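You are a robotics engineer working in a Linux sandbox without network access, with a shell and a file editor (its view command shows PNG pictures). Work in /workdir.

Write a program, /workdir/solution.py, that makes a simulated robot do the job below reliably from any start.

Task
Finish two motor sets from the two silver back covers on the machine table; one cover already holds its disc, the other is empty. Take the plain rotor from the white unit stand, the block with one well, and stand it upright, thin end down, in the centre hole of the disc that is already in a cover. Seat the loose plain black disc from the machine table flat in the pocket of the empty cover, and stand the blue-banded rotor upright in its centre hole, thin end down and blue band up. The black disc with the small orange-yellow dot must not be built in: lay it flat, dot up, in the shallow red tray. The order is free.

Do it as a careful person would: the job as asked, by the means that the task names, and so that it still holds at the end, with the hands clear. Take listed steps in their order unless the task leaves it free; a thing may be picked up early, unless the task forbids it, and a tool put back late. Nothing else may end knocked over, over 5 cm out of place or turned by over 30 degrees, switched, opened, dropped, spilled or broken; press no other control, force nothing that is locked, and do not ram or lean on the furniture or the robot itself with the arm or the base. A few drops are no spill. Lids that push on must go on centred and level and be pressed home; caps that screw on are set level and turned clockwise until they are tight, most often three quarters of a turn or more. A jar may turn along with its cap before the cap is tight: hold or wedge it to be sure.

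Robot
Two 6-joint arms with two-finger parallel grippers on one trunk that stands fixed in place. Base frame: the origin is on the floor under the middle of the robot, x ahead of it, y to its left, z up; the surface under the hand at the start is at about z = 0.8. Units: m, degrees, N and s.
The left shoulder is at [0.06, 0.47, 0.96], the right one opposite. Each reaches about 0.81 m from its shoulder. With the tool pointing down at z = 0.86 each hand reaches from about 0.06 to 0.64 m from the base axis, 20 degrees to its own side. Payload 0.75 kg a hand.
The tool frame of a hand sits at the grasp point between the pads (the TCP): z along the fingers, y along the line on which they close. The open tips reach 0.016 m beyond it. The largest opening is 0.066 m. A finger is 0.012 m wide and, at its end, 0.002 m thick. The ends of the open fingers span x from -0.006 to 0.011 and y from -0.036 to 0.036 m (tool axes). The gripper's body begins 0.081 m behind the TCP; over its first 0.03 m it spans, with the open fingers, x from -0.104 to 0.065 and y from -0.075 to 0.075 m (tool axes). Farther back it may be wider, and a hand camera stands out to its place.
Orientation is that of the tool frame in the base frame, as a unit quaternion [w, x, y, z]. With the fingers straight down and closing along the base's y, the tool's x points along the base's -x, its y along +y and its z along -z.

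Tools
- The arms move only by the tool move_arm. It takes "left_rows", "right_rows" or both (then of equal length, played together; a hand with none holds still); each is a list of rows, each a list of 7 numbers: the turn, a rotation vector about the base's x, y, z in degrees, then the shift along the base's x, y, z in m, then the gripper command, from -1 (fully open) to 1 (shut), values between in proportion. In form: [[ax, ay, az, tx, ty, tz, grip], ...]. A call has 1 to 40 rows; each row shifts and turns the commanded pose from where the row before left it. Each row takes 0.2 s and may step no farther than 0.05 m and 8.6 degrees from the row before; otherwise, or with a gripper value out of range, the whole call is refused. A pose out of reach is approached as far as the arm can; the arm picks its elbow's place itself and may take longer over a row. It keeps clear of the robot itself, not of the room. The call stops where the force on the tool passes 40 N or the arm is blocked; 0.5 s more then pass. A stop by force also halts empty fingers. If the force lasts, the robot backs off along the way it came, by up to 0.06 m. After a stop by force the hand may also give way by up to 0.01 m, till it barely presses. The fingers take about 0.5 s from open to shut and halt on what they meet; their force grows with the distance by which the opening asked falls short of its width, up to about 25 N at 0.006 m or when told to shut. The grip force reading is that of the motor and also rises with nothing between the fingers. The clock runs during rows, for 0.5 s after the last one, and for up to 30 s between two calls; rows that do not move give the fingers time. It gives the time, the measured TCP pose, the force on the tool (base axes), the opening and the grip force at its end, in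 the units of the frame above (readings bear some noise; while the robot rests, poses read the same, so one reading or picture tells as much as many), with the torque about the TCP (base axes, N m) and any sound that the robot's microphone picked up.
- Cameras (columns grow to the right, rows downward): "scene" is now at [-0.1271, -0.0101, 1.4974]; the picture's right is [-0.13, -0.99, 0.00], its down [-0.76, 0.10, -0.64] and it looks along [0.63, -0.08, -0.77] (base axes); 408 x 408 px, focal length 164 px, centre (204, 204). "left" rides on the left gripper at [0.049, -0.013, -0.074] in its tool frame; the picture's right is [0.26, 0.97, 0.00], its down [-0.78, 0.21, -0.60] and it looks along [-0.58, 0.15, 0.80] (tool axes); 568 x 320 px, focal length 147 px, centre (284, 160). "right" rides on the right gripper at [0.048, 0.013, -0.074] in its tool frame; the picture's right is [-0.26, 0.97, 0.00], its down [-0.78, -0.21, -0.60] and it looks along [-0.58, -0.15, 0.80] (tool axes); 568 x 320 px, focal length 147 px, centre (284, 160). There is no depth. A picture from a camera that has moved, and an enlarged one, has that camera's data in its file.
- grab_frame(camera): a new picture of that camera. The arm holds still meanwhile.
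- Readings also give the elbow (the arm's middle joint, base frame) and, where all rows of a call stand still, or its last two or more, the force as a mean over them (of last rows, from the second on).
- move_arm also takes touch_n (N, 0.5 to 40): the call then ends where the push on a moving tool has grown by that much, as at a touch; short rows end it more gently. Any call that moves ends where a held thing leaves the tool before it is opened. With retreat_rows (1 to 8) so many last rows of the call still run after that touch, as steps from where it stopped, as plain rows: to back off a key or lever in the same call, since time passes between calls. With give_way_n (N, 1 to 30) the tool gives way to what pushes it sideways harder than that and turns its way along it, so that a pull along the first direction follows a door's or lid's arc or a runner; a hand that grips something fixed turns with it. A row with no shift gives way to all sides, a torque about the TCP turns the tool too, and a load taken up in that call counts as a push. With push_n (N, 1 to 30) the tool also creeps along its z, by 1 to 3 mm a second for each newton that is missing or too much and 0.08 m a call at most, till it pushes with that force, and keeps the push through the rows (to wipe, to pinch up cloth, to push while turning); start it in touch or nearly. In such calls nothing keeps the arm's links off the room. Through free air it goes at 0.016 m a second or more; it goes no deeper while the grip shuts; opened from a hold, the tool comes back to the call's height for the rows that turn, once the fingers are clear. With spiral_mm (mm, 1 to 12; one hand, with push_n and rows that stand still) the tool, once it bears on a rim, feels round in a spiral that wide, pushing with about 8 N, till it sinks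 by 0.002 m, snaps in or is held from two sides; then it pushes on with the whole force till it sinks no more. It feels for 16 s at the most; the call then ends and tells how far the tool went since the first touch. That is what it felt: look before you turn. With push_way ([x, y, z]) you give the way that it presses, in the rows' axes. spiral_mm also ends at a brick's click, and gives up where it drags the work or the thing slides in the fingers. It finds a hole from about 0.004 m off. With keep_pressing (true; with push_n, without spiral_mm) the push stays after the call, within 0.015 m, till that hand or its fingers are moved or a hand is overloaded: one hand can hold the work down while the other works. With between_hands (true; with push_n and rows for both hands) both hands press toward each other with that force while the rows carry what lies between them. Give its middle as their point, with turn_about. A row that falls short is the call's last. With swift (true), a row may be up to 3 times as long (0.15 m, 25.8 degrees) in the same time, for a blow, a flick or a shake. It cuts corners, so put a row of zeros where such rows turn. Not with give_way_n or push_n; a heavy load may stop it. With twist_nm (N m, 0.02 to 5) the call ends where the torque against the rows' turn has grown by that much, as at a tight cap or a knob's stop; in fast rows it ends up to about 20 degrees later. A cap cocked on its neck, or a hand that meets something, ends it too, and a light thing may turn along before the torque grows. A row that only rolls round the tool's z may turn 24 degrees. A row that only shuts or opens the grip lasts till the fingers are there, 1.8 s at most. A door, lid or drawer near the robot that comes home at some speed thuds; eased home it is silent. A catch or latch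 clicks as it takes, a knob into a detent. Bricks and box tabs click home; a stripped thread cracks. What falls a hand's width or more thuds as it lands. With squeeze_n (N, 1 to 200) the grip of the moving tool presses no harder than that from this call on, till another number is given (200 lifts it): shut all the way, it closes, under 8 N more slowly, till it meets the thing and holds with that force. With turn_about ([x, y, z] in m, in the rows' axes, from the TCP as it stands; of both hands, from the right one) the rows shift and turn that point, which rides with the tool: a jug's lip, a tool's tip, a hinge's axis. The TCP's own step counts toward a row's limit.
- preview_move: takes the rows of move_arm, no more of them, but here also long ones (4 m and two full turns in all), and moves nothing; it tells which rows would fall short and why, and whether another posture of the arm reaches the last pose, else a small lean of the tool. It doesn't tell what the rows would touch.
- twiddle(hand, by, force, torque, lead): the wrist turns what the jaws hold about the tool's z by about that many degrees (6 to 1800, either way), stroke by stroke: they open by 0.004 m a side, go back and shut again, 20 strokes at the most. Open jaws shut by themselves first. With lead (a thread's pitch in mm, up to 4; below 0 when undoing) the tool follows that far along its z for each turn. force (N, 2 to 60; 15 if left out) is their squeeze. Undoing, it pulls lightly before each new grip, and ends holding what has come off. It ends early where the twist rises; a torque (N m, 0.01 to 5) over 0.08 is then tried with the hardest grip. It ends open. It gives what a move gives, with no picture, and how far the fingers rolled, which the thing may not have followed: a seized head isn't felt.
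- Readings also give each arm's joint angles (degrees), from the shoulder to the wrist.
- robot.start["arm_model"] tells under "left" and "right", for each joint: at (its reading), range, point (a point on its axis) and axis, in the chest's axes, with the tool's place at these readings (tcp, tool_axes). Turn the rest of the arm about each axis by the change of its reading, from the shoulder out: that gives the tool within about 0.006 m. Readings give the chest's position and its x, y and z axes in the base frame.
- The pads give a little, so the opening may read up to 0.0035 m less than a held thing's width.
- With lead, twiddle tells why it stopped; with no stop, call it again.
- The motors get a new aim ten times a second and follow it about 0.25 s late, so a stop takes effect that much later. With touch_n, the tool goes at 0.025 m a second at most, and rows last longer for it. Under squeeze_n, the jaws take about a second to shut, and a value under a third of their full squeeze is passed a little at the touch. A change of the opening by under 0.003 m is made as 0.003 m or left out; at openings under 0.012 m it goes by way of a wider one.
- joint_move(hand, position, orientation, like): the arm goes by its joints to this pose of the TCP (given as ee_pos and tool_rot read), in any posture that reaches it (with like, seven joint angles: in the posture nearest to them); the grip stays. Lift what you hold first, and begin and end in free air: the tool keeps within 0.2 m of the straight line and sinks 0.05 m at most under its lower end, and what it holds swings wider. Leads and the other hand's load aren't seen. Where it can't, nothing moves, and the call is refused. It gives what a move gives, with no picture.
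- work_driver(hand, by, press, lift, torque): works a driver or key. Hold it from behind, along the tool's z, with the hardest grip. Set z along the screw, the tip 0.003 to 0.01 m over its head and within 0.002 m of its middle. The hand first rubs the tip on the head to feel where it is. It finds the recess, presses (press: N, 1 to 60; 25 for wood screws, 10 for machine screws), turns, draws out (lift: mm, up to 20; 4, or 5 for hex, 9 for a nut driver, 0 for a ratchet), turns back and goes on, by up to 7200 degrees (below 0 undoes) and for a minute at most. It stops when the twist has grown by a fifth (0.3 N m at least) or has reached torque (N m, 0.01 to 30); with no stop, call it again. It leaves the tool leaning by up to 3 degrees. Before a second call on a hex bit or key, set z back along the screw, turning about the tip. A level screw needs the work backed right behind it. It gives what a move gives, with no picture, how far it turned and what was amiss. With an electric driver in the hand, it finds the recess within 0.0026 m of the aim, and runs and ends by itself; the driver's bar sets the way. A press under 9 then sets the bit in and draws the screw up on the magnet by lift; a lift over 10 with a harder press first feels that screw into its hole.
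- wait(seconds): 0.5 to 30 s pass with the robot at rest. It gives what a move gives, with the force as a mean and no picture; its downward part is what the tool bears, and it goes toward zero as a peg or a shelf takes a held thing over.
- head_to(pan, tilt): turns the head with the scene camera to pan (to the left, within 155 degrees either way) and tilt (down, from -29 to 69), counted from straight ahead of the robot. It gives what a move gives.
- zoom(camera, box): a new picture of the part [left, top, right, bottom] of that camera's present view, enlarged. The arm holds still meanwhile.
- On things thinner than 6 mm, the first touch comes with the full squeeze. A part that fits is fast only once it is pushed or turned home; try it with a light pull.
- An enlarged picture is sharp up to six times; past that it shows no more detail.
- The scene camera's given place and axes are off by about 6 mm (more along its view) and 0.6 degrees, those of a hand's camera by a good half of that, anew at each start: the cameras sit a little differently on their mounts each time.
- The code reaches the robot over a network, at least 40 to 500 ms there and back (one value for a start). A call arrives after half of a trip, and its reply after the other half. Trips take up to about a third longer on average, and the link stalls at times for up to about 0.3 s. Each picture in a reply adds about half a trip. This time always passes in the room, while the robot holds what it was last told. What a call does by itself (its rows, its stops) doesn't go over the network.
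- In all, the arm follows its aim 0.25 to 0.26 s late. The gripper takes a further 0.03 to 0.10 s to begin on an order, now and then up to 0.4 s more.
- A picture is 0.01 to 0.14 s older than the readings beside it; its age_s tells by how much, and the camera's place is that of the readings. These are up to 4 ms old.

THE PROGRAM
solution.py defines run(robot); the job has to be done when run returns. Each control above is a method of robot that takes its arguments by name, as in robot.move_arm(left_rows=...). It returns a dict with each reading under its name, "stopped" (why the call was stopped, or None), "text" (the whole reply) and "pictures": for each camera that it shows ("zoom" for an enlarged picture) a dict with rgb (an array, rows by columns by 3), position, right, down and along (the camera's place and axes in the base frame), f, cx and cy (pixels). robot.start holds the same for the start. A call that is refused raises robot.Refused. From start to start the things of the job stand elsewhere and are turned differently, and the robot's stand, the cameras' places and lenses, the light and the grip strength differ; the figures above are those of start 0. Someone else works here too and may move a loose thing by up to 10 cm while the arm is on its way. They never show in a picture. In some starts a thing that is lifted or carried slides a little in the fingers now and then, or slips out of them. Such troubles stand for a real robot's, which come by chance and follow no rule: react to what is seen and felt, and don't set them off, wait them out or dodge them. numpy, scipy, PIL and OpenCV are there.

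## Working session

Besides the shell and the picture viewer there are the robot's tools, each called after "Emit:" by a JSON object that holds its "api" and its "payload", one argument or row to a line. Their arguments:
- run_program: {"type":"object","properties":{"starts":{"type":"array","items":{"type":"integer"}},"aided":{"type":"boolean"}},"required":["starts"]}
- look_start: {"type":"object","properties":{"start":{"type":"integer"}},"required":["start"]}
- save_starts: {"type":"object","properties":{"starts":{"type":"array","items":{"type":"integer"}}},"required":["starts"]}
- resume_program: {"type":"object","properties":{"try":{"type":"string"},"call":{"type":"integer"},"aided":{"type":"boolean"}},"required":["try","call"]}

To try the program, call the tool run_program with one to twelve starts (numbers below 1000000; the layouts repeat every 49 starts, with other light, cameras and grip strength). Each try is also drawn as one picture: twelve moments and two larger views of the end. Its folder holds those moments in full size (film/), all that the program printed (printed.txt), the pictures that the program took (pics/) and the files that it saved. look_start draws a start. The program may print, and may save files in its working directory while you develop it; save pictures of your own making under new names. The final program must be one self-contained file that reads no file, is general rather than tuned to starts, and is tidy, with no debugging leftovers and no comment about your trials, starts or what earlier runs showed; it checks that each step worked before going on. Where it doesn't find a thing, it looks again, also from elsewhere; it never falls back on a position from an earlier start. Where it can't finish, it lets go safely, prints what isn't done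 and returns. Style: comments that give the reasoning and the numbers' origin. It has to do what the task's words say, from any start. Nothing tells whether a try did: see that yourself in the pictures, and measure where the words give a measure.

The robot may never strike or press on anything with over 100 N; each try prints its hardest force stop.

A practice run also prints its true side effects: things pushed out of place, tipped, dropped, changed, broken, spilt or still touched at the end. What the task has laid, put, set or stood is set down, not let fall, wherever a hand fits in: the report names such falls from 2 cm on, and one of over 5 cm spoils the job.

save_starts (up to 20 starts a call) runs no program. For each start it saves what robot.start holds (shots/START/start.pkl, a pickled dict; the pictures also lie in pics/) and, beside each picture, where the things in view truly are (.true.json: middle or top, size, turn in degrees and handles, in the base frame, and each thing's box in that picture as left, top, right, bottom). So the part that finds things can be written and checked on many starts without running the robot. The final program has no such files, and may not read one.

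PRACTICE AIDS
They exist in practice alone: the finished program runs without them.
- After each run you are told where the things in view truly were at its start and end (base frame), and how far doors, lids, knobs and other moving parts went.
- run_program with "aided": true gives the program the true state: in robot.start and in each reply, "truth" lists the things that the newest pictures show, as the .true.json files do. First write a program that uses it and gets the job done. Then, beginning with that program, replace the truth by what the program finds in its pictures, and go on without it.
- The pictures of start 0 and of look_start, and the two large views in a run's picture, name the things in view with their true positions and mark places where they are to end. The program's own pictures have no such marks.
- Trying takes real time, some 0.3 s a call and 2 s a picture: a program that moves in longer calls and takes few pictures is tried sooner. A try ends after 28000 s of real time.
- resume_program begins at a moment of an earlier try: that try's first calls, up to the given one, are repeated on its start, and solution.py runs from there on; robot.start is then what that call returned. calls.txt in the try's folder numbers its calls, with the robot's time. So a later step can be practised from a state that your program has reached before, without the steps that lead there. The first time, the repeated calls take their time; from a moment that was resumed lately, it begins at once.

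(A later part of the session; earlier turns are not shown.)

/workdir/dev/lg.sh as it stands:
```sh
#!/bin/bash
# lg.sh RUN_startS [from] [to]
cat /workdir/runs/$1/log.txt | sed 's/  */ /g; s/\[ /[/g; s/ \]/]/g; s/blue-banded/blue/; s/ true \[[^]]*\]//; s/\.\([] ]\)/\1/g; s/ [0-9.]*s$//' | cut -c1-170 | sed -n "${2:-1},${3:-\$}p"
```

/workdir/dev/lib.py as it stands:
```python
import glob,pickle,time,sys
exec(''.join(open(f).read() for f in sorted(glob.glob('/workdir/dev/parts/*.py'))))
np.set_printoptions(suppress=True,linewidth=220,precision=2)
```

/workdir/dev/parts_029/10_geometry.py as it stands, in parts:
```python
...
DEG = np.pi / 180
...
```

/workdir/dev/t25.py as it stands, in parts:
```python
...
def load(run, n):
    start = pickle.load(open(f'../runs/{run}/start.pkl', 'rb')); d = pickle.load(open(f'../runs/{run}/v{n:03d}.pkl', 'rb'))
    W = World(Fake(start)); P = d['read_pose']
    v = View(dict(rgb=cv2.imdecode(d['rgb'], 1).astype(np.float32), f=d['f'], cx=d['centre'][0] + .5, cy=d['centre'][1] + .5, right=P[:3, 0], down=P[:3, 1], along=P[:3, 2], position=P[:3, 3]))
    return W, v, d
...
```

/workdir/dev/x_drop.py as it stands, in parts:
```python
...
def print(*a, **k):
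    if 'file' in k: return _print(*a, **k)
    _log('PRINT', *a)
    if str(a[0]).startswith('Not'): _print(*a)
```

```bash
cd /workdir/dev; ./lg.sh 026_start20 | sed -n '/SET blue rotor/,$p' | grep -v -E "edge miss" | cut -c1-120 | head -50; diff <(sed -n '/def insert/,/def let_go/p' parts_026/80_job.py) <(sed -n '/def insert/,/def let_go/p' parts/80_job.py) | head -60
```

```text
 297.6 c197 SET blue rotor
 301.4 c198 line miss [3.9 1.6 6 -0 0.4] F [10 5 -13] over 0.3
 301.4 c199 v085 right blue rotor HELD ok f178 sup 0.62 n 93 sur 2.1 err [3.2 -0.1 -2.8] tilt 90.6/91
 303.8 c200 relieved q [23.2 46 61 -1.5 119.1 27.2] over -0.3 limit 10.7
 311.5 c201 travel right to [474.3 -93.1 917.6] miss [1.5 1.6 8.1 1.1 -0.1 0.7] q [26.3 26.2 100 94.8 41.9 -114.1] zero 
 311.5 c202 v086 right blue rotor HELD ok f180 sup 0.54 n 82 sur 3.1 err [-0.9 -3.2 -1.6] tilt 1.5/3
 311.5 c203 v087 right empty cover ok f577 sup 0.79 n 19 sur 1.5 err [-1.2 1.3 -0.3] tilt 0.1/0
 311.5 c203 v088 right plain disc FAIL f577 None err [-1.9 1.7 0.2] tilt 0.1/0
 311.5 c204 v089 right stand ok f398 sup 0.96 n 46 sur 2.3 err [-1.3 2.9 0] tilt 0.3/0
 311.5 c205 v090 right filled cover ok f680 sup 0.65 n 20 sur 1.4 err [-3.4 2.3 -0.1] tilt 0.3/0
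 311.5 c205 v091 right built-in disc FAIL f680 None err [-3.6 2.6 0.3] tilt 0.3/0
 311.5 c205 v092 right plain rotor ok f680 sup 0.60 n 64 sur 1.2 err [-2.4 2.3 0.4] tilt 0.1/0
 314.6 c206 line miss [-1.1 1.4 6.6 0.9 0.5] F [0 1 -13] over -0.2
 314.6 c207 v093 right blue rotor HELD ok f184 sup 0.56 n 85 sur 1.7 err [-0.4 -0.9 0.2] tilt 1.4/1
 314.6 c208 v094 right empty cover ok f494 sup 0.74 n 26 sur 1.2 err [-0.4 0.9 -0.3] tilt 0.1/0
 314.6 c208 v095 right plain disc ok f494 sup 1.00 n 26 sur 2.2 err [-0.8 0.6 0.1] tilt 0.1/0
 314.6 c209 v096 scene empty cover ok f1236 sup 0.84 n 51 sur 1.9 err [-0.5 1.4 -0.4] tilt 0.1/0
 314.6 c209 v097 scene plain disc ok f1236 sup 1.00 n 34 sur 1.1 err [-1.1 1.8 -0] tilt 0.1/0
 314.6 c209 v098 scene blue rotor HELD ok f1236 sup 0.79 n 126 sur 2.1 err [0.1 2.2 -0.3] tilt 0.7/0
 325.5 c216 dip miss [-1.9 0.2 6.6 -1.7 3.1] F [-8 -2 -13]
 327.0 c217 dip miss [-2.8 -0 7.4 -1.8 4.3] F [-6 -4 -13]
 328.4 c218 dip miss [-3.1 -0.2 10.3 -2 5.1] F [-7 -2 -13]
 330.0 c219 line miss [0.8 0.8 3.7 0.1 0.6] F [1 0 -16] over -0.1
 330.0 c220 v099 right blue rotor HELD ok f193 sup 0.59 n 89 sur 0.3 err [0.5 2.3 1.3] tilt 0.7/1
 330.0 c221 v100 right empty cover ok f500 sup 0.87 n 33 sur 1.9 err [-0.1 1.4 -0.4] tilt 0.1/0
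 330.0 c221 v101 right plain disc ok f500 sup 0.93 n 37 sur 1.5 err [-0.6 1.5 0] tilt 0.1/0
 330.0 c222 v102 scene empty cover ok f1236 sup 0.83 n 50 sur 1.0 err [-0.5 1.4 -0.4] tilt 0.1/0
 330.0 c222 v103 scene plain disc ok f1236 sup 0.97 n 30 sur 1.1 err [-1.2 1.7 0] tilt 0.1/0
 330.0 c222 v104 scene blue rotor HELD ok f1236 sup 0.75 n 121 sur 0.8 err [-0.2 2.1 -0.4] tilt 0.9/1
 340.8 c229 dip miss [-0.2 -0.9 7.2 -2.1 1.6] F [1 -1 -12]
 342.2 c230 dip miss [-1.5 -0.5 6.7 -2.3 2.3] F [-6 -2 -12]
 343.8 c231 dip miss [-1.1 -1 8.6 -2.7 2.9] F [1 -1 -12]
 345.4 c232 line miss [0.9 1.4 4.1 0.2 0] F [-3 -3 -15] over 0.0
 345.4 c233 v105 right blue rotor HELD ok f192 sup 0.54 n 81 sur 0.6 err [-0 1.2 -0.3] tilt 1.0/0
 345.4 c234 v106 right empty cover ok f516 sup 0.81 n 29 sur 0.9 err [-0.9 1 -0.4] tilt 0.2/0
 345.4 c234 v107 right plain disc FAIL f516 sup 0.93 n 25 sur 5.8 err [0.6 2.3 0] tilt 0.2/0
 345.4 c235 v108 scene empty cover ok f1236 sup 0.80 n 49 sur 1.0 err [-0.7 1.3 -0.4] tilt 0.2/0
 345.4 c235 v109 scene plain disc ok f1236 sup 0.76 n 26 sur 2.2 err [0.3 2.3 0] tilt 0.2/0
 345.4 c235 v110 scene blue rotor HELD ok f1236 sup 0.78 n 125 sur 1.2 err [0.1 1.6 -0.1] tilt 0.2/0
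 356.3 c242 dip miss [4.1 1.1 8 -0.6 0.9] F [12 5 -13]
 357.7 c243 dip miss [3.6 0.9 8.5 -0.7 1.5] F [4 1 -14]
 359.1 c244 dip miss [2.7 0.7 9.8 -0.8 2.1] F [6 1 -14]
 360.5 c245 line miss [1.3 0.1 1.4 -0 0.1] F [6 2 -17] over 0.0
 360.5 c246 v111 right blue rotor HELD ok f193 sup 0.58 n 88 sur 1.2 err [-0.5 1.8 -0] tilt 1.4/0
 360.5 c247 v112 right empty cover ok f508 sup 0.82 n 33 sur 0.8 err [-1.3 0.8 -0.4] tilt 0.2/0
 360.5 c247 v113 right plain disc FAIL f508 sup 0.97 n 33 sur 5.7 err [0.2 2.1 0] tilt 0.2/0
 360.5 c248 v114 scene empty cover ok f1236 sup 0.79 n 48 sur 1.2 err [-0.8 1.2 -0.4] tilt 0.2/0
 360.5 c248 v115 scene plain disc ok f1236 sup 0.91 n 29 sur 2.4 err [0.2 2.2 0] tilt 0.2/0
 360.5 c248 v116 scene blue rotor HELD ok f1236 sup 0.79 n 128 sur 1.4 err [-0.4 2 0.2] tilt 0.1/0
 371.4 c255 dip miss [-2.3 -1.8 6.7 -0.9 1.3] F [-1 0 -14]
27,29c27,29
<         # If the foot still lands on the hub, the hole is felt for along that line.
<         for ahead in np.array([0, 0, 2.5, -2.5, 5, -5]) * MM:
<             aside = ahead * unit(arm.tool[:3, 2] * [1, 1, 0])
---
>         # If the foot still lands on the hub, the hole is felt for all round; the foot's chamfer
>         # finds it from 1.5 mm off.
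>         for aside in np.vstack([0 * UP, 0 * UP, 2.3 * MM * circle(6)[[0, 3, 1, 4, 2, 5]]]):
```

```bash
cd /workdir/dev; diff <(sed -n '/def follow/,/def miss/p' parts_026/50_arm.py) <(sed -n '/def follow/,/def miss/p' parts/50_arm.py); python3 - <<'E'
from lib import *
M=pickle.load(open('../runs/026_start20/moves.pkl','rb'))
for m in M:
    if 198<=m['call']<=232: print(m['call'],'want',(m['path'][-1]-m['path'][0])/DEG,'got',(m['after']-m['path'][0])/DEG,'lead',(m['aim']-m['path'][-1])/DEG if m['aim'] is not None else None,m['F'])
E
```

```text
19,20c19,20
<             twist, most = self.chain.jacobian(self.joints)[1] @ (0.7 * short), spreads(20, 3)
<             self.bias = np.clip(self.bias + np.r_[twist[:3], twist[3:] @ self.read_pose[:3, :3]], -most, most)
---
>             self.bias = self.bias + self.as_bias(self.chain.jacobian(self.joints)[1] @ (0.7 * short))
>             self.bias = np.clip(self.bias, -spreads((25, 25, 45), 6), spreads(25, 6))
198 want [ 2.22  0.   -7.67 -4.52 10.46  5.12] got [ 2.07 -0.23 -8.58 -4.22 11.15  5.49] lead [-0.42 -0.67 -0.2   1.16 -0.86 -0.18] [10.5, 4.6, -13.4]
200 want [  0.   0.   4. -16.  12.   0.] got [  0.06  -0.09   2.9  -16.09  13.12  -0.5 ] lead [-0.47 -0.55  1.13  0.82 -0.79  0.47] [20.0, 8.5, -11.6]
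201 want [   3.37  -19.61   39.92   96.72  -78.56 -141.93] got [   3.04  -19.77   39.02   96.31  -77.24 -141.29] lead [-0.02  1.63 -0.39  0.89  0.68 -1.29] [4.7, 3.7, -12.6]
206 want [-1.5   3.48  0.82  3.87  3.86 -8.32] got [-1.81  3.19  0.31  3.08  5.19 -7.11] lead [-0.12  1.72 -0.02  0.78  0.96 -1.18] [0.5, 1.0, -13.0]
210 want [-0.24  1.07  0.    0.    0.   -0.9 ] got [-0.28  0.26 -0.09 -0.6   0.01  0.61] lead [ 0.11  1.34 -0.36  0.42 -0.43 -1.11] [-1.6, -1.9, -13.1]
211 want [ 0.    0.83  0.    0.47  0.   -1.02] got [-0.01  0.11 -0.39 -0.71  0.09  0.69] lead [ 0.23  1.28 -0.44  0.3  -0.48 -1.1 ] [-6.5, -4.7, -13.8]
212 want [ 0.    0.8   0.    0.37  0.   -0.96] got [ 0.02  0.08 -0.09 -0.21 -0.08 -0.22] lead [ 0.23  1.35 -0.48  0.62 -0.52 -1.44] [-6.8, -3.6, -14.8]
213 want [ 0.1   0.63  0.    0.    0.   -1.17] got [ 0.01  0.11 -0.21 -0.59  0.1  -0.89] lead [ 0.35  1.35 -0.51  0.18 -0.62 -1.31] [-2.0, -0.1, -11.6]
214 want [0.   0.65 0.   0.45 0.   0.52] got [ 0.01  0.21 -0.21 -0.29 -0.    1.11] lead [ 0.26  1.34 -0.6   0.23 -0.59 -0.4 ] [1.8, 0.5, -12.9]
215 want [0.   0.48 0.   0.33 0.   0.  ] got [-0.02 -0.01 -0.18 -0.42  0.1   1.39] lead [ 0.27  1.38 -0.63  0.38 -0.61 -0.69] [-4.0, -1.1, -14.6]
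216 want [0.   1.26 0.   0.   0.   0.  ] got [ 0.03  0.67 -0.43 -0.87  0.12  1.62] lead [ 0.27  1.48 -0.76  0.02 -0.61 -0.34] [-7.6, -1.7, -12.8]
217 want [0.   0.85 0.   0.   0.   0.  ] got [-0.02  0.15 -0.39 -0.81  0.    1.89] lead [ 0.26  1.5  -0.79 -0.04 -0.58 -0.29] [-6.0, -3.6, -13.0]
218 want [0.  1.1 0.  0.  0.  0. ] got [-0.01  0.1  -0.4  -0.79  0.01  1.52] lead [ 0.25  1.53 -0.85 -0.12 -0.54 -0.21] [-7.0, -1.8, -12.9]
219 want [-0.95  0.2   0.74  2.69  3.16 -8.86] got [-0.97  0.03  0.06  1.81  3.28 -7.1 ] lead [ 0.16  1.39 -0.    0.61 -0.36 -0.78] [1.2, -0.4, -16.1]
223 want [ 0.    0.84  0.    0.92  0.   -1.36] got [ 0.    0.19 -0.2   0.2  -0.   -0.31] lead [ 0.28  1.16 -0.17  0.9  -0.79 -1.49] [-5.8, -2.8, -14.9]
224 want [ 0.    0.7   0.    0.38  0.   -0.54] got [ 0.01  0.07 -0.08  0.47 -0.12 -0.41] lead [ 0.28  1.19 -0.22  0.96 -0.82 -1.64] [-1.4, -1.3, -12.2]
225 want [0.   0.7  0.   0.   0.   0.46] got [-0.02  0.15 -0.5  -0.68  0.01  1.71] lead [ 0.27  1.17 -0.32  0.15 -0.82 -0.61] [-8.3, -1.8, -12.9]
226 want [ 0.14  0.5   0.   -0.77  0.   -0.84] got [ 0.11  0.02 -0.19 -1.91 -0.09  0.3 ] lead [ 0.42  1.11 -0.31 -0.45 -0.96 -1.19] [0.5, -0.8, -14.5]
227 want [0.   0.53 0.   0.95 0.   0.  ] got [ 0.11 -0.01 -0.1   0.79 -0.11  0.4 ] lead [ 0.3   1.22 -0.37  0.49 -0.89 -1.31] [1.6, -0.7, -14.2]
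228 want [ 0.    0.49  0.   -0.31  0.   -0.6 ] got [ 0.07 -0.08 -0.06 -1.1  -0.19  0.31] lead [ 0.32  1.19 -0.39 -0.15 -0.97 -1.24] [-3.3, -2.7, -15.5]
229 want [0.   1.18 0.   0.   0.   0.  ] got [ 0.01  0.4  -0.15 -0.39 -0.14  0.79] lead [ 0.31  1.3  -0.52  0.2  -0.95 -0.97] [1.1, -1.3, -12.4]
230 want [0.   0.92 0.   0.   0.   0.  ] got [ 0.09  0.25 -0.21 -0.4   0.02  0.89] lead [ 0.31  1.31 -0.54  0.16 -0.94 -0.94] [-6.4, -2.5, -12.4]
231 want [0.   1.03 0.   0.   0.   0.  ] got [ 0.01  0.23 -0.57 -1.   -0.09  1.41] lead [ 0.31  1.34 -0.59  0.11 -0.92 -0.89] [0.6, -1.1, -12.5]
232 want [-0.67  0.27  0.37  2.88  2.84 -6.04] got [-0.6  -0.01  0.05  2.72  2.87 -5.4 ] lead [ 0.18  1.22  0.2   0.53 -0.64 -1.44] [-2.9, -3.4, -14.9]
```

```bash
cd /workdir/dev; cp -r parts parts_031; wc -l parts/*.py; cat build.sh; ls ../runs | tail -5
```

```text
   178 parts/10_geometry.py
   133 parts/20_pictures.py
   289 parts/30_shapes.py
   157 parts/40_belief.py
   229 parts/50_arm.py
   439 parts/60_world.py
   278 parts/70_plans.py
   406 parts/80_job.py
  2109 total
#!/bin/bash
cd /workdir/dev; if [ "$1" = final ]; then cat parts/*.py > ../solution.py; else cat parts/*.py hooks.py $1 > ../solution.py; fi; python3 -m py_compile ../solution.py
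031_start27
031_start28
031_start29
031_start30
031_start31
```

```bash
cd /workdir/dev; cat parts/00*.py 2>/dev/null; cat parts/10_geometry.py parts/20_pictures.py parts/30_shapes.py
```

```text
import collections
import contextlib
import functools
import itertools

import cv2
import numpy as np
from scipy.spatial.transform import Rotation

MM = 0.001
DEG = np.pi / 180
UP = np.array([0.0, 0.0, 1.0])
TABLE_Z = 0.8           # as the task gives it; the filter refines it


class Trouble(Exception):
    """A step did not come out as it should; the text says what was seen."""


# ---------------------------------------------------------------- geometry

def rot(vector):
    """Rotation matrix of a rotation vector."""
    return cv2.Rodrigues(np.asarray(vector, float))[0]


def rotvec(matrix):
    """Rotation vector of a rotation matrix (the direct form is exact for small turns)."""
    cos = (np.trace(matrix) - 1) / 2
    if cos < -0.9:
        return Rotation.from_matrix(matrix).as_rotvec()
    skew = (matrix - matrix.T)[[2, 0, 1], [1, 2, 0]] / 2
    sin = np.linalg.norm(skew)
    return skew * (np.arctan2(sin, cos) / sin if sin > 1e-9 else 1.0)


def unit(v):
    return np.asarray(v, float) / np.linalg.norm(v, axis=-1, keepdims=True)


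def frame(place=(0, 0, 0), axes=None):
    pose = np.eye(4)
    pose[:3, 3] = place
    if axes is not None:
        pose[:3, :3] = axes
    return pose


def inverse(pose):
    return frame(-pose[:3, :3].T @ pose[:3, 3], pose[:3, :3].T)


def apply(pose, points):
    return np.asarray(points) @ pose[:3, :3].T + pose[:3, 3]


def nudged(pose, twist):
    """The pose shifted by twist[:3] and turned about its own origin by twist[3:]."""
    return frame(pose[:3, 3] + twist[:3], rot(twist[3:]) @ pose[:3, :3])


def shifted(pose, shift):
    return frame(pose[:3, 3] + shift, pose[:3, :3])


def upright_at(pose):
    """A frame with the base's axes at the origin of a pose, in that pose's coordinates."""
    return frame(axes=pose[:3, :3].T)


def twist_between(start, end):
    return np.r_[end[:3, 3] - start[:3, 3], rotvec(end[:3, :3] @ start[:3, :3].T)]


def spreads(shift_mm, turn_degrees):
    """Spread of a twist: three shifts and three turns, each given once for all or singly."""
    return np.r_[np.ones(3) * shift_mm * MM, np.ones(3) * turn_degrees * DEG]


def attitude(heading, lean):
    """Tool axes with the fingers leaning from straight down toward a heading, the jaws level.

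    With a positive lean the hand's camera is on the low side and looks under what is held.
    """
    return rot(heading * UP) @ rot([0, -lean, 0]) @ np.diag([-1.0, 1.0, -1.0])


def bearing(v):
    return np.arctan2(v[1], v[0])


def angle_about(axis, start, end):
    """The turn about an axis that brings one direction nearest to another."""
    return np.arctan2(np.linalg.det([axis, start, end]), start @ end - (axis @ start) * (axis @ end))


def tilt_of(pose):
    return np.arccos(np.clip(pose[2, 2], -1, 1))


def circle(count):
    """Level unit vectors all round."""
    angles = np.arange(count) * 2 * np.pi / count
    return np.stack([np.cos(angles), np.sin(angles), 0 * angles], 1)


class Chain:
    """One arm's kinematics in the base frame, from the model that the robot reports."""

    JOINTS = [0, 1, 3, 4, 5, 6]     # the third of the seven readings is a fixed joint

    def __init__(self, start, side):
        model = start["arm_model"][side]
        chest = np.array(start["chest position"])
        self.at = np.radians(model["at"])[self.JOINTS]
        self.points = np.array(model["point"])[self.JOINTS] + chest
        self.axes = unit(np.array(model["axis"])[self.JOINTS])
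        left, _, right = np.linalg.svd(np.array(model["tool_axes"]).T)
        self.tool = frame(np.array(model["tcp"]) + chest, left @ right)
        self.shoulder = self.points[1]
        self.range = np.radians(model["range"])[self.JOINTS]
        # Plans keep off the joint stops, off the stretched elbow (straight at 11 degrees) and
        # off the straight wrist, where the robot's own solver would flip the forearm.
        self.roomy = self.range + np.array([4, -4]) * DEG
        self.roomy[2, 0] = 24 * DEG
        self.roomy[3] = -140 * DEG, 140 * DEG
        self.roomy[4, 0] = 16 * DEG

    def forward(self, joints):
        """Tool pose, and the place and direction of each joint's axis."""
        turn, shift = np.eye(3), np.zeros(3)
        points, axes = np.empty((6, 3)), np.empty((6, 3))
        for i in range(6):
            points[i], axes[i] = turn @ self.points[i] + shift, turn @ self.axes[i]
            turn = turn @ rot(self.axes[i] * (joints[i] - self.at[i]))
            shift = points[i] - turn @ self.points[i]
        return frame(shift, turn) @ self.tool, points, axes

    def pose(self, joints):
        return self.forward(joints)[0]

    def jacobian(self, joints):
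        pose, points, axes = self.forward(joints)
        return pose, np.vstack([np.cross(axes, pose[:3, 3] - points).T, axes.T])

    def torques(self, joints, load):
        """Gravity's torque on each joint (N m): of the arm itself, and of a load (kg) at the TCP.

        The masses of upper arm, forearm and hand are those usual for an arm of this build.
        """
        pose, points, axes = self.forward(joints)
        shoulder, elbow, wrist = points[[1, 2, 4]]
        places = np.array([0.26 * shoulder + 0.74 * elbow, 0.37 * elbow + 0.63 * wrist,
                           (wrist + pose[:3, 3]) / 2, pose[:3, 3]])
        per_kg = (np.cross(places[:, None] - points, -9.81 * UP) * axes).sum(2)
        per_kg[0, 2:] = per_kg[1, 3:] = 0
        return np.array([0.79, 0.74, 0.7]) @ per_kg[:3], load * per_kg[3]

    def solve(self, goal):
        """Joint angles for a tool pose, elbow up and wrist bent forward; None if out of reach.

        The wrist's three axes meet in a point, so each joint in turn has one thing to aim.
        """
        shoulder, elbow, wrist = self.points[[1, 2, 4]]
        target = apply(goal @ inverse(self.tool), wrist) - shoulder
        upper, fore = np.linalg.norm([elbow - shoulder, wrist - elbow], axis=1)
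        cos_bend = (target @ target - upper ** 2 - fore ** 2) / (2 * upper * fore)
        if abs(cos_bend) > 1:
            return None
        joints = self.at.copy()
        joints[2] += np.arccos(cos_bend) - angle_about(self.axes[2], elbow - shoulder, wrist - elbow)
        for i, column in ((0, None), (1, None), (3, 2), (4, 2), (5, 0)):
            pose, points, axes = self.forward(joints)
            now, wanted = (points[4] - shoulder, target) if i < 2 else (pose[:3, column], goal[:3, column])
            joints[i] += angle_about(axes[i], now, wanted)
        return (joints + np.pi) % (2 * np.pi) - np.pi


# ---------------------------------------------------------------- pictures

# What an edge of an outline looks like. The first three have a sign: the named quantity grows
# along the edge's normal. Polished steel mirrors its surroundings, so its edges have none.
BRIGHTER, BLUER, REDDER, ANY_EDGE = range(4)

# Colours at the level of View, where the table is at about 150; wide enough for a colour cast.
COLOURS = {
    "black": lambda r, g, b: r + g + b < 3 * 65,
    "bright": lambda r, g, b: r + g + b > 3 * 100,
    "red": lambda r, g, b: r > 1.35 * g + 5,
    "blue": lambda r, g, b: (b > 1.35 * r + 12) & (b > 1.08 * g),
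    "yellow": lambda r, g, b: (r > 1.3 * b + 25) & (g > b + 15),
}


def sample(image, pixels):
    """Bilinear samples at an (n, m, 2) array of pixels."""
    pixels = pixels.astype(np.float32)
    return cv2.remap(image, pixels[..., 0], pixels[..., 1], cv2.INTER_LINEAR)


class View:
    """A picture with its camera's data."""

    def __init__(self, picture):
        self.rgb, self.f = picture["rgb"], picture["f"]
        self.centre = np.array([picture["cx"], picture["cy"]]) - 0.5    # as an array index
        self.size = np.array(self.rgb.shape[1::-1])
        left, _, right = np.linalg.svd(np.stack([picture[k] for k in ("right", "down", "along")], 1))
        self.read_pose = frame(picture["position"], left @ right)
        # Scaled to a fixed level, so that thresholds hold in any light.
        self.level = 150 / max(np.percentile(self.rgb[::4, ::4].mean(2), 80), 60)
        self.hidden = np.zeros(self.rgb.shape[:2], np.uint8)    # where the fingers are
        self._gradients, self._fields = {}, {}

    def project(self, points):
        return self.centre + self.f * points[..., :2] / np.maximum(points[..., 2:], 1e-3)

    def from_above(self, camera, low, high, pixel):
        """What a camera at the same place would show of the table between two corners if it
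        looked straight down. There a thing keeps its size wherever it lies."""
        centre = np.array([camera[0, 3] - low[0], high[1] - camera[1, 3]]) / pixel
        xs, ys = np.meshgrid(np.arange(low[0] + pixel / 2, high[0], pixel), np.arange(high[1] - pixel / 2, low[1], -pixel))
        pixels = self.project(apply(inverse(camera), np.stack([xs, ys, 0 * xs + TABLE_Z], -1)))
        view = View(dict(rgb=sample(self.rgb, pixels), f=(camera[2, 3] - TABLE_Z) / pixel, cx=centre[0], cy=centre[1],
                         position=camera[:3, 3], right=[1, 0, 0], down=[0, -1, 0], along=-UP))
        view.level = self.level
        return view

    def pixel_rates(self, points, origin):
        """How the pixels of points move with a twist of their body about origin: (n, 2, 6)."""
        rates = np.zeros((len(points), 2, 3))
        rates[:, 0, 0] = rates[:, 1, 1] = 1
        rates[:, :, 2] = -points[:, :2] / points[:, 2:]
        rates *= (self.f / points[:, 2])[:, None, None]
        return np.concatenate([rates, np.cross((points - origin)[:, None], rates)], 2)

    def shows(self, pixels, border=3):
        inside = ((pixels > border) & (pixels < self.size - 1 - border)).all(-1)
        u, v = np.clip(np.rint(pixels), 0, self.size - 1).astype(int).T
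        return inside & (self.hidden[v, u] == 0)

    def share(self, colour, points):
        """What share of the points that show has this colour; none if hardly any show."""
        pixels = self.project(points)
        u, v = np.rint(pixels[self.shows(pixels)]).astype(int).T
        return COLOURS[colour](*(self.rgb[v, u] * self.level).T).mean() if len(u) > 5 else 0.0

    def gradients(self, blur):
        """Gradients (along u, along v) of brightness, blueness and redness."""
        if blur not in self._gradients:
            rgb = (self.rgb * self.level).astype(np.float32)
            red, green, blue = cv2.split(cv2.GaussianBlur(rgb, (0, 0), blur))
            layers = cv2.merge([(red + green + blue) / 3, blue - red, red - green])
            self._gradients[blur] = [cv2.Sobel(layers, cv2.CV_32F, *way, scale=blur / 8)
                                     for way in ((1, 0), (0, 1))]
        return self._gradients[blur]

    def field(self, look, blur):
        """Edge directions as two layers, of length near 1 on clear edges and near 0 on grain."""
        if (look, blur) not in self._fields:
            du, dv = self.gradients(blur)
            if look == ANY_EDGE:    # the doubled angle takes the sign away
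                size = (du ** 2 + dv ** 2).sum(2) + 3.0 ** 2
                layers = (du ** 2 - dv ** 2).sum(2) / size, 2 * (du * dv).sum(2) / size
            else:
                du, dv = du[..., look], dv[..., look]
                size = np.sqrt(du ** 2 + dv ** 2 + 5.0 ** 2)
                layers = du / size, dv / size
            self._fields[look, blur] = layers
        return self._fields[look, blur]

    def score_shifts(self, pixels, normals, looks, reach, blur, stride, shares=1.0):
        """How well an outline lies on edges (1: all of it) at each shift up to reach pixels."""
        steps = int(np.ceil(reach / stride))
        pad = steps * stride
        total = np.zeros((2 * steps + 1, 2 * steps + 1), np.float32)
        doubled = np.stack([normals[:, 0] ** 2 - normals[:, 1] ** 2, 2 * normals.prod(1)], 1)
        weights = (np.where(looks == ANY_EDGE, doubled.T, normals.T) * shares).T.astype(np.float32)
        centres = np.rint(pixels).astype(int)
        first = np.maximum(0, -((centres - pad) // stride))     # clip the window to the picture
        last = np.minimum(2 * steps, (self.size - 1 - centres + pad) // stride) + 1
        low, high = centres - pad + first * stride, centres - pad + (last - 1) * stride + 1
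        for look, weight, a, b, c, d in itertools.compress(zip(looks, weights, first, last, low, high),
                                                           (last > first).all(1)):
            for layer, factor in zip(self.field(look, blur), weight):
                total[a[1]:b[1], a[0]:b[0]] += factor * layer[c[1]:d[1]:stride, c[0]:d[0]:stride]
        offsets = np.arange(-pad, pad + 1, stride)
        return total / len(pixels), np.stack(np.meshgrid(offsets, offsets), -1)

    def find_edges(self, pixels, normals, looks, reach):
        """Distance along each normal to the best edge within reach, and whether there is one."""
        steps = np.arange(-reach, reach + 0.1, 0.5)
        line = pixels[:, None] + normals[:, None] * steps[:, None]
        du, dv = (sample(layers, line) for layers in self.gradients(1.0))
        nu, nv = normals[:, 0, None, None], normals[:, 1, None, None]
        across, along = du * nu + dv * nv, du * nv - dv * nu
        rows, layer, signless = np.arange(len(pixels)), np.minimum(looks, 2), looks == ANY_EDGE
        across, along = (np.where(signless[:, None], np.linalg.norm(g, axis=2), g[rows, :, layer])
                         for g in (across, along))
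        middle = across[:, 1:-1]
        peak = ((middle >= across[:, :-2]) & (middle >= across[:, 2:]) & (middle > 3.5)
                & (np.abs(along[:, 1:-1]) < 0.4 * middle + 1))
        # Reflections inside steel are often stronger than its outline, so strength counts
        # little there and nearness decides.
        merit = np.where(signless[:, None], np.minimum(middle, 10), np.minimum(middle, 30))
        best = (peak * merit / (1 + (steps[1:-1] / reach) ** 2)).argmax(1)
        a, b, c = (across[rows, best + k] for k in range(3))
        fraction = np.clip((a - c) / np.minimum(2 * (a - 2 * b + c), -1e-6), -0.5, 0.5)
        return steps[best + 1] + 0.5 * fraction, peak[rows, best]


# ---------------------------------------------------------------- shapes
# The parts' sizes were measured on enlarged pictures. An outline is a table with one row per
# edge point: place (3), tangent (3), direction in which the look grows (3), look (1).

def edge_rows(points, tangents, outward, look):
    rows = np.empty((len(points), 10))
    rows[:, :3], rows[:, 3:6], rows[:, 6:9], rows[:, 9] = points, tangents, outward, look
    return rows


def ring(radius, height, count, look, sign=1):
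    outward = circle(count)
    tangents = outward[:, [1, 0, 2]] * [-1, 1, 0]
    return edge_rows(radius * outward + height * UP, tangents, sign * outward, look)


def segment(start, end, count, outward, look):
    points = start + (np.arange(count)[:, None] + 0.5) / count * (end - start)
    return edge_rows(points, unit(end - start), outward, look)


def prism_rim(corners, height, look):
    """Top rim of an upright prism, its corners given counterclockwise; a point every 7 mm."""
    corners = np.c_[corners, np.full(len(corners), height)]
    return np.vstack([segment(a, b, round(np.linalg.norm(b - a) / (7 * MM)), unit(np.cross(b - a, UP)), look)
                      for a, b in zip(corners, np.roll(corners, -1, 0))])


def facing(rim, eye):
    """Which rows of an upright wall's rim lie on the side toward the eye."""
    return ((eye - rim[:, :3])[:, :2] * rim[:, 6:8]).sum(1) > 0


def wall_outline(rim, depth, eye):
    """Outline of an upright body from its top rim: the near side shows the foot instead."""
    rim = rim.copy()
    rim[facing(rim, eye), 2] -= depth
    return rim


def rectangle(half_x, half_y):
    return np.array([[half_x, half_y], [-half_x, half_y], [-half_x, -half_y], [half_x, -half_y]])


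def patch(radii, height):
    """Points on level rings, where a colour is looked for."""
    return np.vstack([radius * MM * circle(60) + height * UP for radius in radii])


def behind(cylinders, points, eye):
    """Which points are hidden from the eye by coaxial cylinders (bottom, top, radius)."""
    ray = eye - points + 1e-9
    a, b = (ray[:, :2] ** 2).sum(1), (ray[:, :2] * points[:, :2]).sum(1)
    hidden = np.zeros(len(points), bool)
    for bottom, top, radius in cylinders:
        slack = 0.2 * MM        # so that a body does not hide its own outline
        square = b ** 2 - a * ((points[:, :2] ** 2).sum(1) - (radius - slack) ** 2)
        root = np.sqrt(np.maximum(square, 0))
        ends = (np.array([[bottom + slack], [top - slack]]) - points[:, 2]) / ray[:, 2]
        enter = np.maximum(np.maximum((-b - root) / a, ends.min(0)), 0)
        hidden |= (square > 0) & (enter < np.minimum(np.minimum((root - b) / a, ends.max(0)), 1))
    return hidden


def gap_from(*beyond):
    """Distance from a body, given how far points lie beyond its bounds; negative inside."""
    beyond = np.column_stack(beyond)
    return np.linalg.norm(np.maximum(beyond, 0), axis=1) + np.minimum(beyond.max(1), 0)


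class Shape:
    """cylinders hide what is behind them; colour is found at the points of spots; yaws is
    the turns that a search tries, up to the angle after which the shape repeats; misfit is the
    share by which a fitted outline may be off in size; with a support of sure, a search ends."""

    cylinders, colour, spots, yaws, misfit, sure = [], None, None, [0.0], 0.003, 0.58

    @classmethod
    def bare(cls, rows, pose, screens=()):
        """The rows that a camera sees past the shape itself and past screens (pose, cylinders)."""
        eye = inverse(pose)[:3, 3]
        for into, cylinders in [(np.eye(4), cls.cylinders), *screens]:
            rows = rows[~behind(cylinders, apply(into, rows[:, :3]), apply(into, eye))]
        return rows

    @classmethod
    def edges(cls, pose, screens=()):
        return cls.bare(cls.outline(inverse(pose)[:3, 3]), pose, screens)

    @classmethod
    def has_colour(cls, view, pose, screens=()):
        return not cls.colour or view.share(cls.colour, apply(pose, cls.bare(cls.spots, pose, screens))) > 0.4

    @classmethod
    def gap(cls, points):
        radii, z = np.hypot(points[:, 0], points[:, 1]), points[:, 2]
        return np.min([gap_from(radii - radius, np.maximum(bottom - z, z - top))
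                       for bottom, top, radius in cls.cylinders], 0)

    @classmethod
    def surface(cls):
        """Points that stand for the shape when it is carried."""
        return np.vstack([radius * circle(12) + z * UP for *ends, radius in cls.cylinders for z in ends])


class Disc(Shape):
    """Black disc with a bright hub. Its origin is the middle of its top face."""

    RADIUS, THICKNESS, HUB, MASS = 29.5 * MM, 9 * MM, 9 * MM, 0.15
    cylinders = [(-THICKNESS, 0, RADIUS)]
    colour, spots, sure = "black", patch(range(12, 28, 2), 0), 0.8
    rim, hub = ring(RADIUS, 0, 64, BRIGHTER), ring(HUB, 0, 40, BRIGHTER, -1)
    resting = frame((0, 0, TABLE_Z + THICKNESS))

    @classmethod
    def outline(cls, eye):
        return np.vstack([wall_outline(cls.rim, cls.THICKNESS, eye), cls.hub])


class SeatedDisc(Disc):
    """In a pocket's shade the black rim does not show; the hub does."""

    @classmethod
    def outline(cls, eye):
        return cls.hub


class Cover(Shape):
    """Square cover with cut corners, a round boss and a pocket. Origin: the middle of its foot."""

    HALF, CORNER, PLATE, TOP = 40 * MM, 26.1 * MM, 20 * MM, 24 * MM
    FLOOR, POCKET, MOUTH = 13 * MM, 31.5 * MM, 32.7 * MM
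    yaws, resting = np.arange(0, 90, 15) * DEG, frame((0, 0, TABLE_Z))
    rim = prism_rim([(HALF, CORNER), (CORNER, HALF), (-CORNER, HALF), (-HALF, CORNER), (-HALF, -CORNER),
                     (-CORNER, -HALF), (CORNER, -HALF), (HALF, -CORNER)], PLATE, ANY_EDGE)
    mouth = ring(MOUTH, TOP, 32, ANY_EDGE)
    seat = frame((0, 0, FLOOR + Disc.THICKNESS))

    @classmethod
    def outline(cls, eye):
        return np.vstack([wall_outline(cls.rim, cls.PLATE, eye), cls.mouth])

    @classmethod
    def gap(cls, points):
        across = np.abs(points[:, :2])
        corner = (across.sum(1) - cls.HALF - cls.CORNER) / np.sqrt(2)
        return gap_from(np.maximum(across.max(1) - cls.HALF, corner), points[:, 2] - cls.TOP)


class EmptyCover(Cover):
    """The bearing on the pocket's floor is matt: hole, light ring, dark seal, light ring."""

    bearing = np.vstack([ring(radius * MM, Cover.FLOOR, 24, BRIGHTER, sign)
                         for radius, sign in ((6.8, 1), (9.2, -1), (11.9, 1))])

    @classmethod
    def outline(cls, eye):
        points = cls.bearing[:, :3]
        at_mouth = points + (eye - points) * (cls.TOP - cls.FLOOR) / (eye[2] - cls.FLOOR)
        return np.vstack([super().outline(eye), cls.bearing[np.hypot(*at_mouth[:, :2].T) < cls.POCKET]])


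class Rotor(Shape):
    """Stepped steel shaft. Origin: the middle of its thick body; z points from the thin end."""

    FOOT, RADIUS, MASS = -67 * MM, 20 * MM, 0.65
    cylinders = (np.array([(0, 24, 6), (24, 30, 8.5), (30, 36, 12), (36, 98, 20), (98, 104, 11),
                           (104, 160, 9.5)]) * MM + [FOOT, FOOT, 0])
    yaws, resting = np.arange(0, 360, 5) * DEG, frame((0, 0, TABLE_Z + RADIUS), rot([0, np.pi / 2, 0]))
    foot, on_foot = frame(FOOT * UP), frame(-FOOT * UP)     # the foot in the rotor's frame, and the reverse
    misfit = 0.03       # as the light falls, the end plates show one edge or the other
    # The chamfered foot, two steps, the body's ends and the chamfered top; the seams in the body.
    rims, seams = (np.vstack([ring(radius * MM, (height - 67) * MM, count, ANY_EDGE) for height, radius, count in rings])
                   for rings in ([(0, 5, 16), (24, 8.5, 12), (30, 12, 12), (36, 20, 24), (98, 20, 24), (160, 8.5, 12)],
                                 [(38.2, 20, 20), (67, 20, 24), (95.8, 20, 20)]))
    flank = np.vstack([segment(np.array([radius, 0, bottom + MM]), np.array([radius, 0, top - MM]), count, UP, 0)
                       for (bottom, top, radius), count in zip(cylinders, (12, 2, 2, 18, 1, 12))])

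    @classmethod
    def outline(cls, eye):
        radii, heights = cls.flank[:, :1], cls.flank[:, 2:3]
        grazing = np.arccos(np.minimum(radii / np.hypot(eye[0], eye[1]), 1))
        rows = [cls.rims, cls.seams] if np.linalg.norm(eye) < 0.25 else [cls.rims]      # too fine from afar
        for angles in (bearing(eye) - grazing, bearing(eye) + grazing):     # where the sight grazes it
            outward = np.c_[np.cos(angles), np.sin(angles), 0 * angles]
            rows.append(edge_rows(radii * outward + heights * UP, UP, outward, ANY_EDGE))
        return np.vstack(rows)

    @classmethod
    def heights_for(cls, width):
        """Heights on the axis, about 12 mm apart, at which the rotor is nearest to this width."""
        misses = np.abs(2 * cls.cylinders[:, 2] - width)
        return [height for bottom, top, _ in cls.cylinders[misses < misses.min() + 3.5 * MM]
                for height in np.arange(bottom + 4 * MM, top, 12 * MM)]


class BlueRotor(Rotor):
    BAND = Rotor.FOOT + 108 * MM, Rotor.FOOT + 118.5 * MM
    colour, spots = "blue", patch([9.6], np.mean(BAND) + MM)
    band = np.vstack([ring(9.6 * MM, height, 24, BLUER) for height in BAND])
    band[:, 6:9] = np.repeat([UP, -UP], 24, 0)

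    @classmethod
    def outline(cls, eye):
        return np.vstack([super().outline(eye), cls.band])


class Stand(Shape):
    """White block with the well in its middle. Origin: the middle of its foot."""

    HALF, TOP = 55 * MM, 68 * MM
    cylinders = [(0, TOP, HALF)]
    colour, spots = "bright", patch([35, 45], TOP)
    yaws, resting = np.arange(0, 90, 10) * DEG, frame((0, 0, TABLE_Z))
    rim = prism_rim(rectangle(HALF, HALF), TOP, ANY_EDGE)
    seat = frame((0, 0, TOP + 31 * MM))     # the rotor's body, 62 mm long, rests on the top

    @classmethod
    def outline(cls, eye):
        return np.vstack([wall_outline(cls.rim, cls.TOP, eye), cls.rim[facing(cls.rim, eye)]])

    @classmethod
    def gap(cls, points):
        return gap_from(np.abs(points[:, :2]) - cls.HALF, points[:, 2] - cls.TOP)


class Tray(Shape):
    """Shallow red tray. Origin: the middle of its foot."""

    HALF, TOP, FLOOR, WALL = np.array([78, 73]) * MM, 30 * MM, 4 * MM, 4 * MM
    colour, spots = "red", patch([20, 40, 60], 10 * MM)
    yaws, resting = np.arange(0, 180, 10) * DEG, frame((0, 0, TABLE_Z))
    rim = prism_rim(rectangle(*HALF), TOP, REDDER)
    rim = rim[(np.abs(rim[:, :2]) < HALF - 10 * MM).any(1)]     # the corners are round

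    @classmethod
    def outline(cls, eye):
        return wall_outline(cls.rim, cls.TOP, eye) * ([1] * 6 + [-1] * 3 + [1])

    @classmethod
    def holds(cls, pose):
        """Whether a disc at this pose is in the tray. Beside it, it would be far farther out."""
        return (np.abs(pose[:2, 3]) < cls.HALF - Disc.RADIUS / 2).all() and pose[2, 3] < cls.TOP

    @classmethod
    def gap(cls, points):
        """From the wall, taken 10 mm thicker outward so that no finger seems to fit through it."""
        beyond = gap_from(np.abs(points[:, :2]) - cls.HALF)
        return gap_from(np.maximum(beyond - 10 * MM, -beyond - cls.WALL), points[:, 2] - cls.TOP)


class Gripper:
    """The hand in its tool frame; a finger's y counts outward from its pad."""

    TIP, TIP_X = 15.5 * MM, (-4 * MM, 6.4 * MM)
    POINT = frame((np.mean(TIP_X), 0, TIP))     # the end of the shut fingers
    PAD = 3 * MM * UP                           # where a rotor's axis passes between them
    # The three straight edges of a fingertip that the hand's camera sees, and their outsides.
    EDGES = np.array([[(6.44, 2.09, 15), (10.34, 10.77, -5), (1, 0, 0)],
                      [(5, 0, 15.42), (-2.5, 0, 15.5), (0, -0.5, 1)],
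                      [(-3.96, 0.11, 14), (-11.4, 2.14, -6), (-1, -0.5, 0)]]) * MM
    TAPER = np.array([[(-4, 0, 15.5), (-4, 2, 15.5), (6.4, 2, 15.5), (6.4, 0, 15.5)],
                      [(-27, 4, -55), (-27, 30, -55), (20, 31, -55), (20, 4, -55)]]) * MM
    # With its bow and its slide, this is what a finger hides from the camera.
    HULL = np.vstack([*TAPER, np.array([(20, 41, -41), (22, 50, -66), (-27, 0, -80)]) * MM])
    # Spheres of 12 mm that fill the body, the bracket behind it and the camera.
    BODY = np.array([(*point, 12) for point in itertools.chain(
        itertools.product((-23, 0, 23), range(-63, 64, 21), (-87, -105, -122)),
        itertools.product((-92, -70, -48), (-18, 0, 18), (-97, -122)),
        itertools.product((40, 54), (-15, 0, 15), (-78, -95)))]) * MM

    @staticmethod
    def on_both(points, opening):
        return [(points + [0, opening / 2, 0]) * [1, side, 1] for side in (1, -1)]

    @classmethod
    def outline(cls, opening):
        return np.vstack([segment(*(line + [0, opening / 2, 0]) * [1, side, 1], 10, outward * [1, side, 1], BRIGHTER)
                          for side in (1, -1) for line, outward in zip(cls.EDGES[:, :2], cls.EDGES[:, 2])])

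    @classmethod
    def fingers(cls, opening):
        """Points along the fingers' edges."""
        shares = np.array([0, 0.06, 0.12, 0.2, 0.3, 0.4, 0.55, 0.7, 0.85, 1])[:, None, None]
        corners = cls.TAPER[0] + shares * (cls.TAPER[1] - cls.TAPER[0])
        points = np.concatenate([corners, (corners + np.roll(corners, 1, 1)) / 2]).reshape(-1, 3)
        return np.vstack(cls.on_both(points, opening))
```

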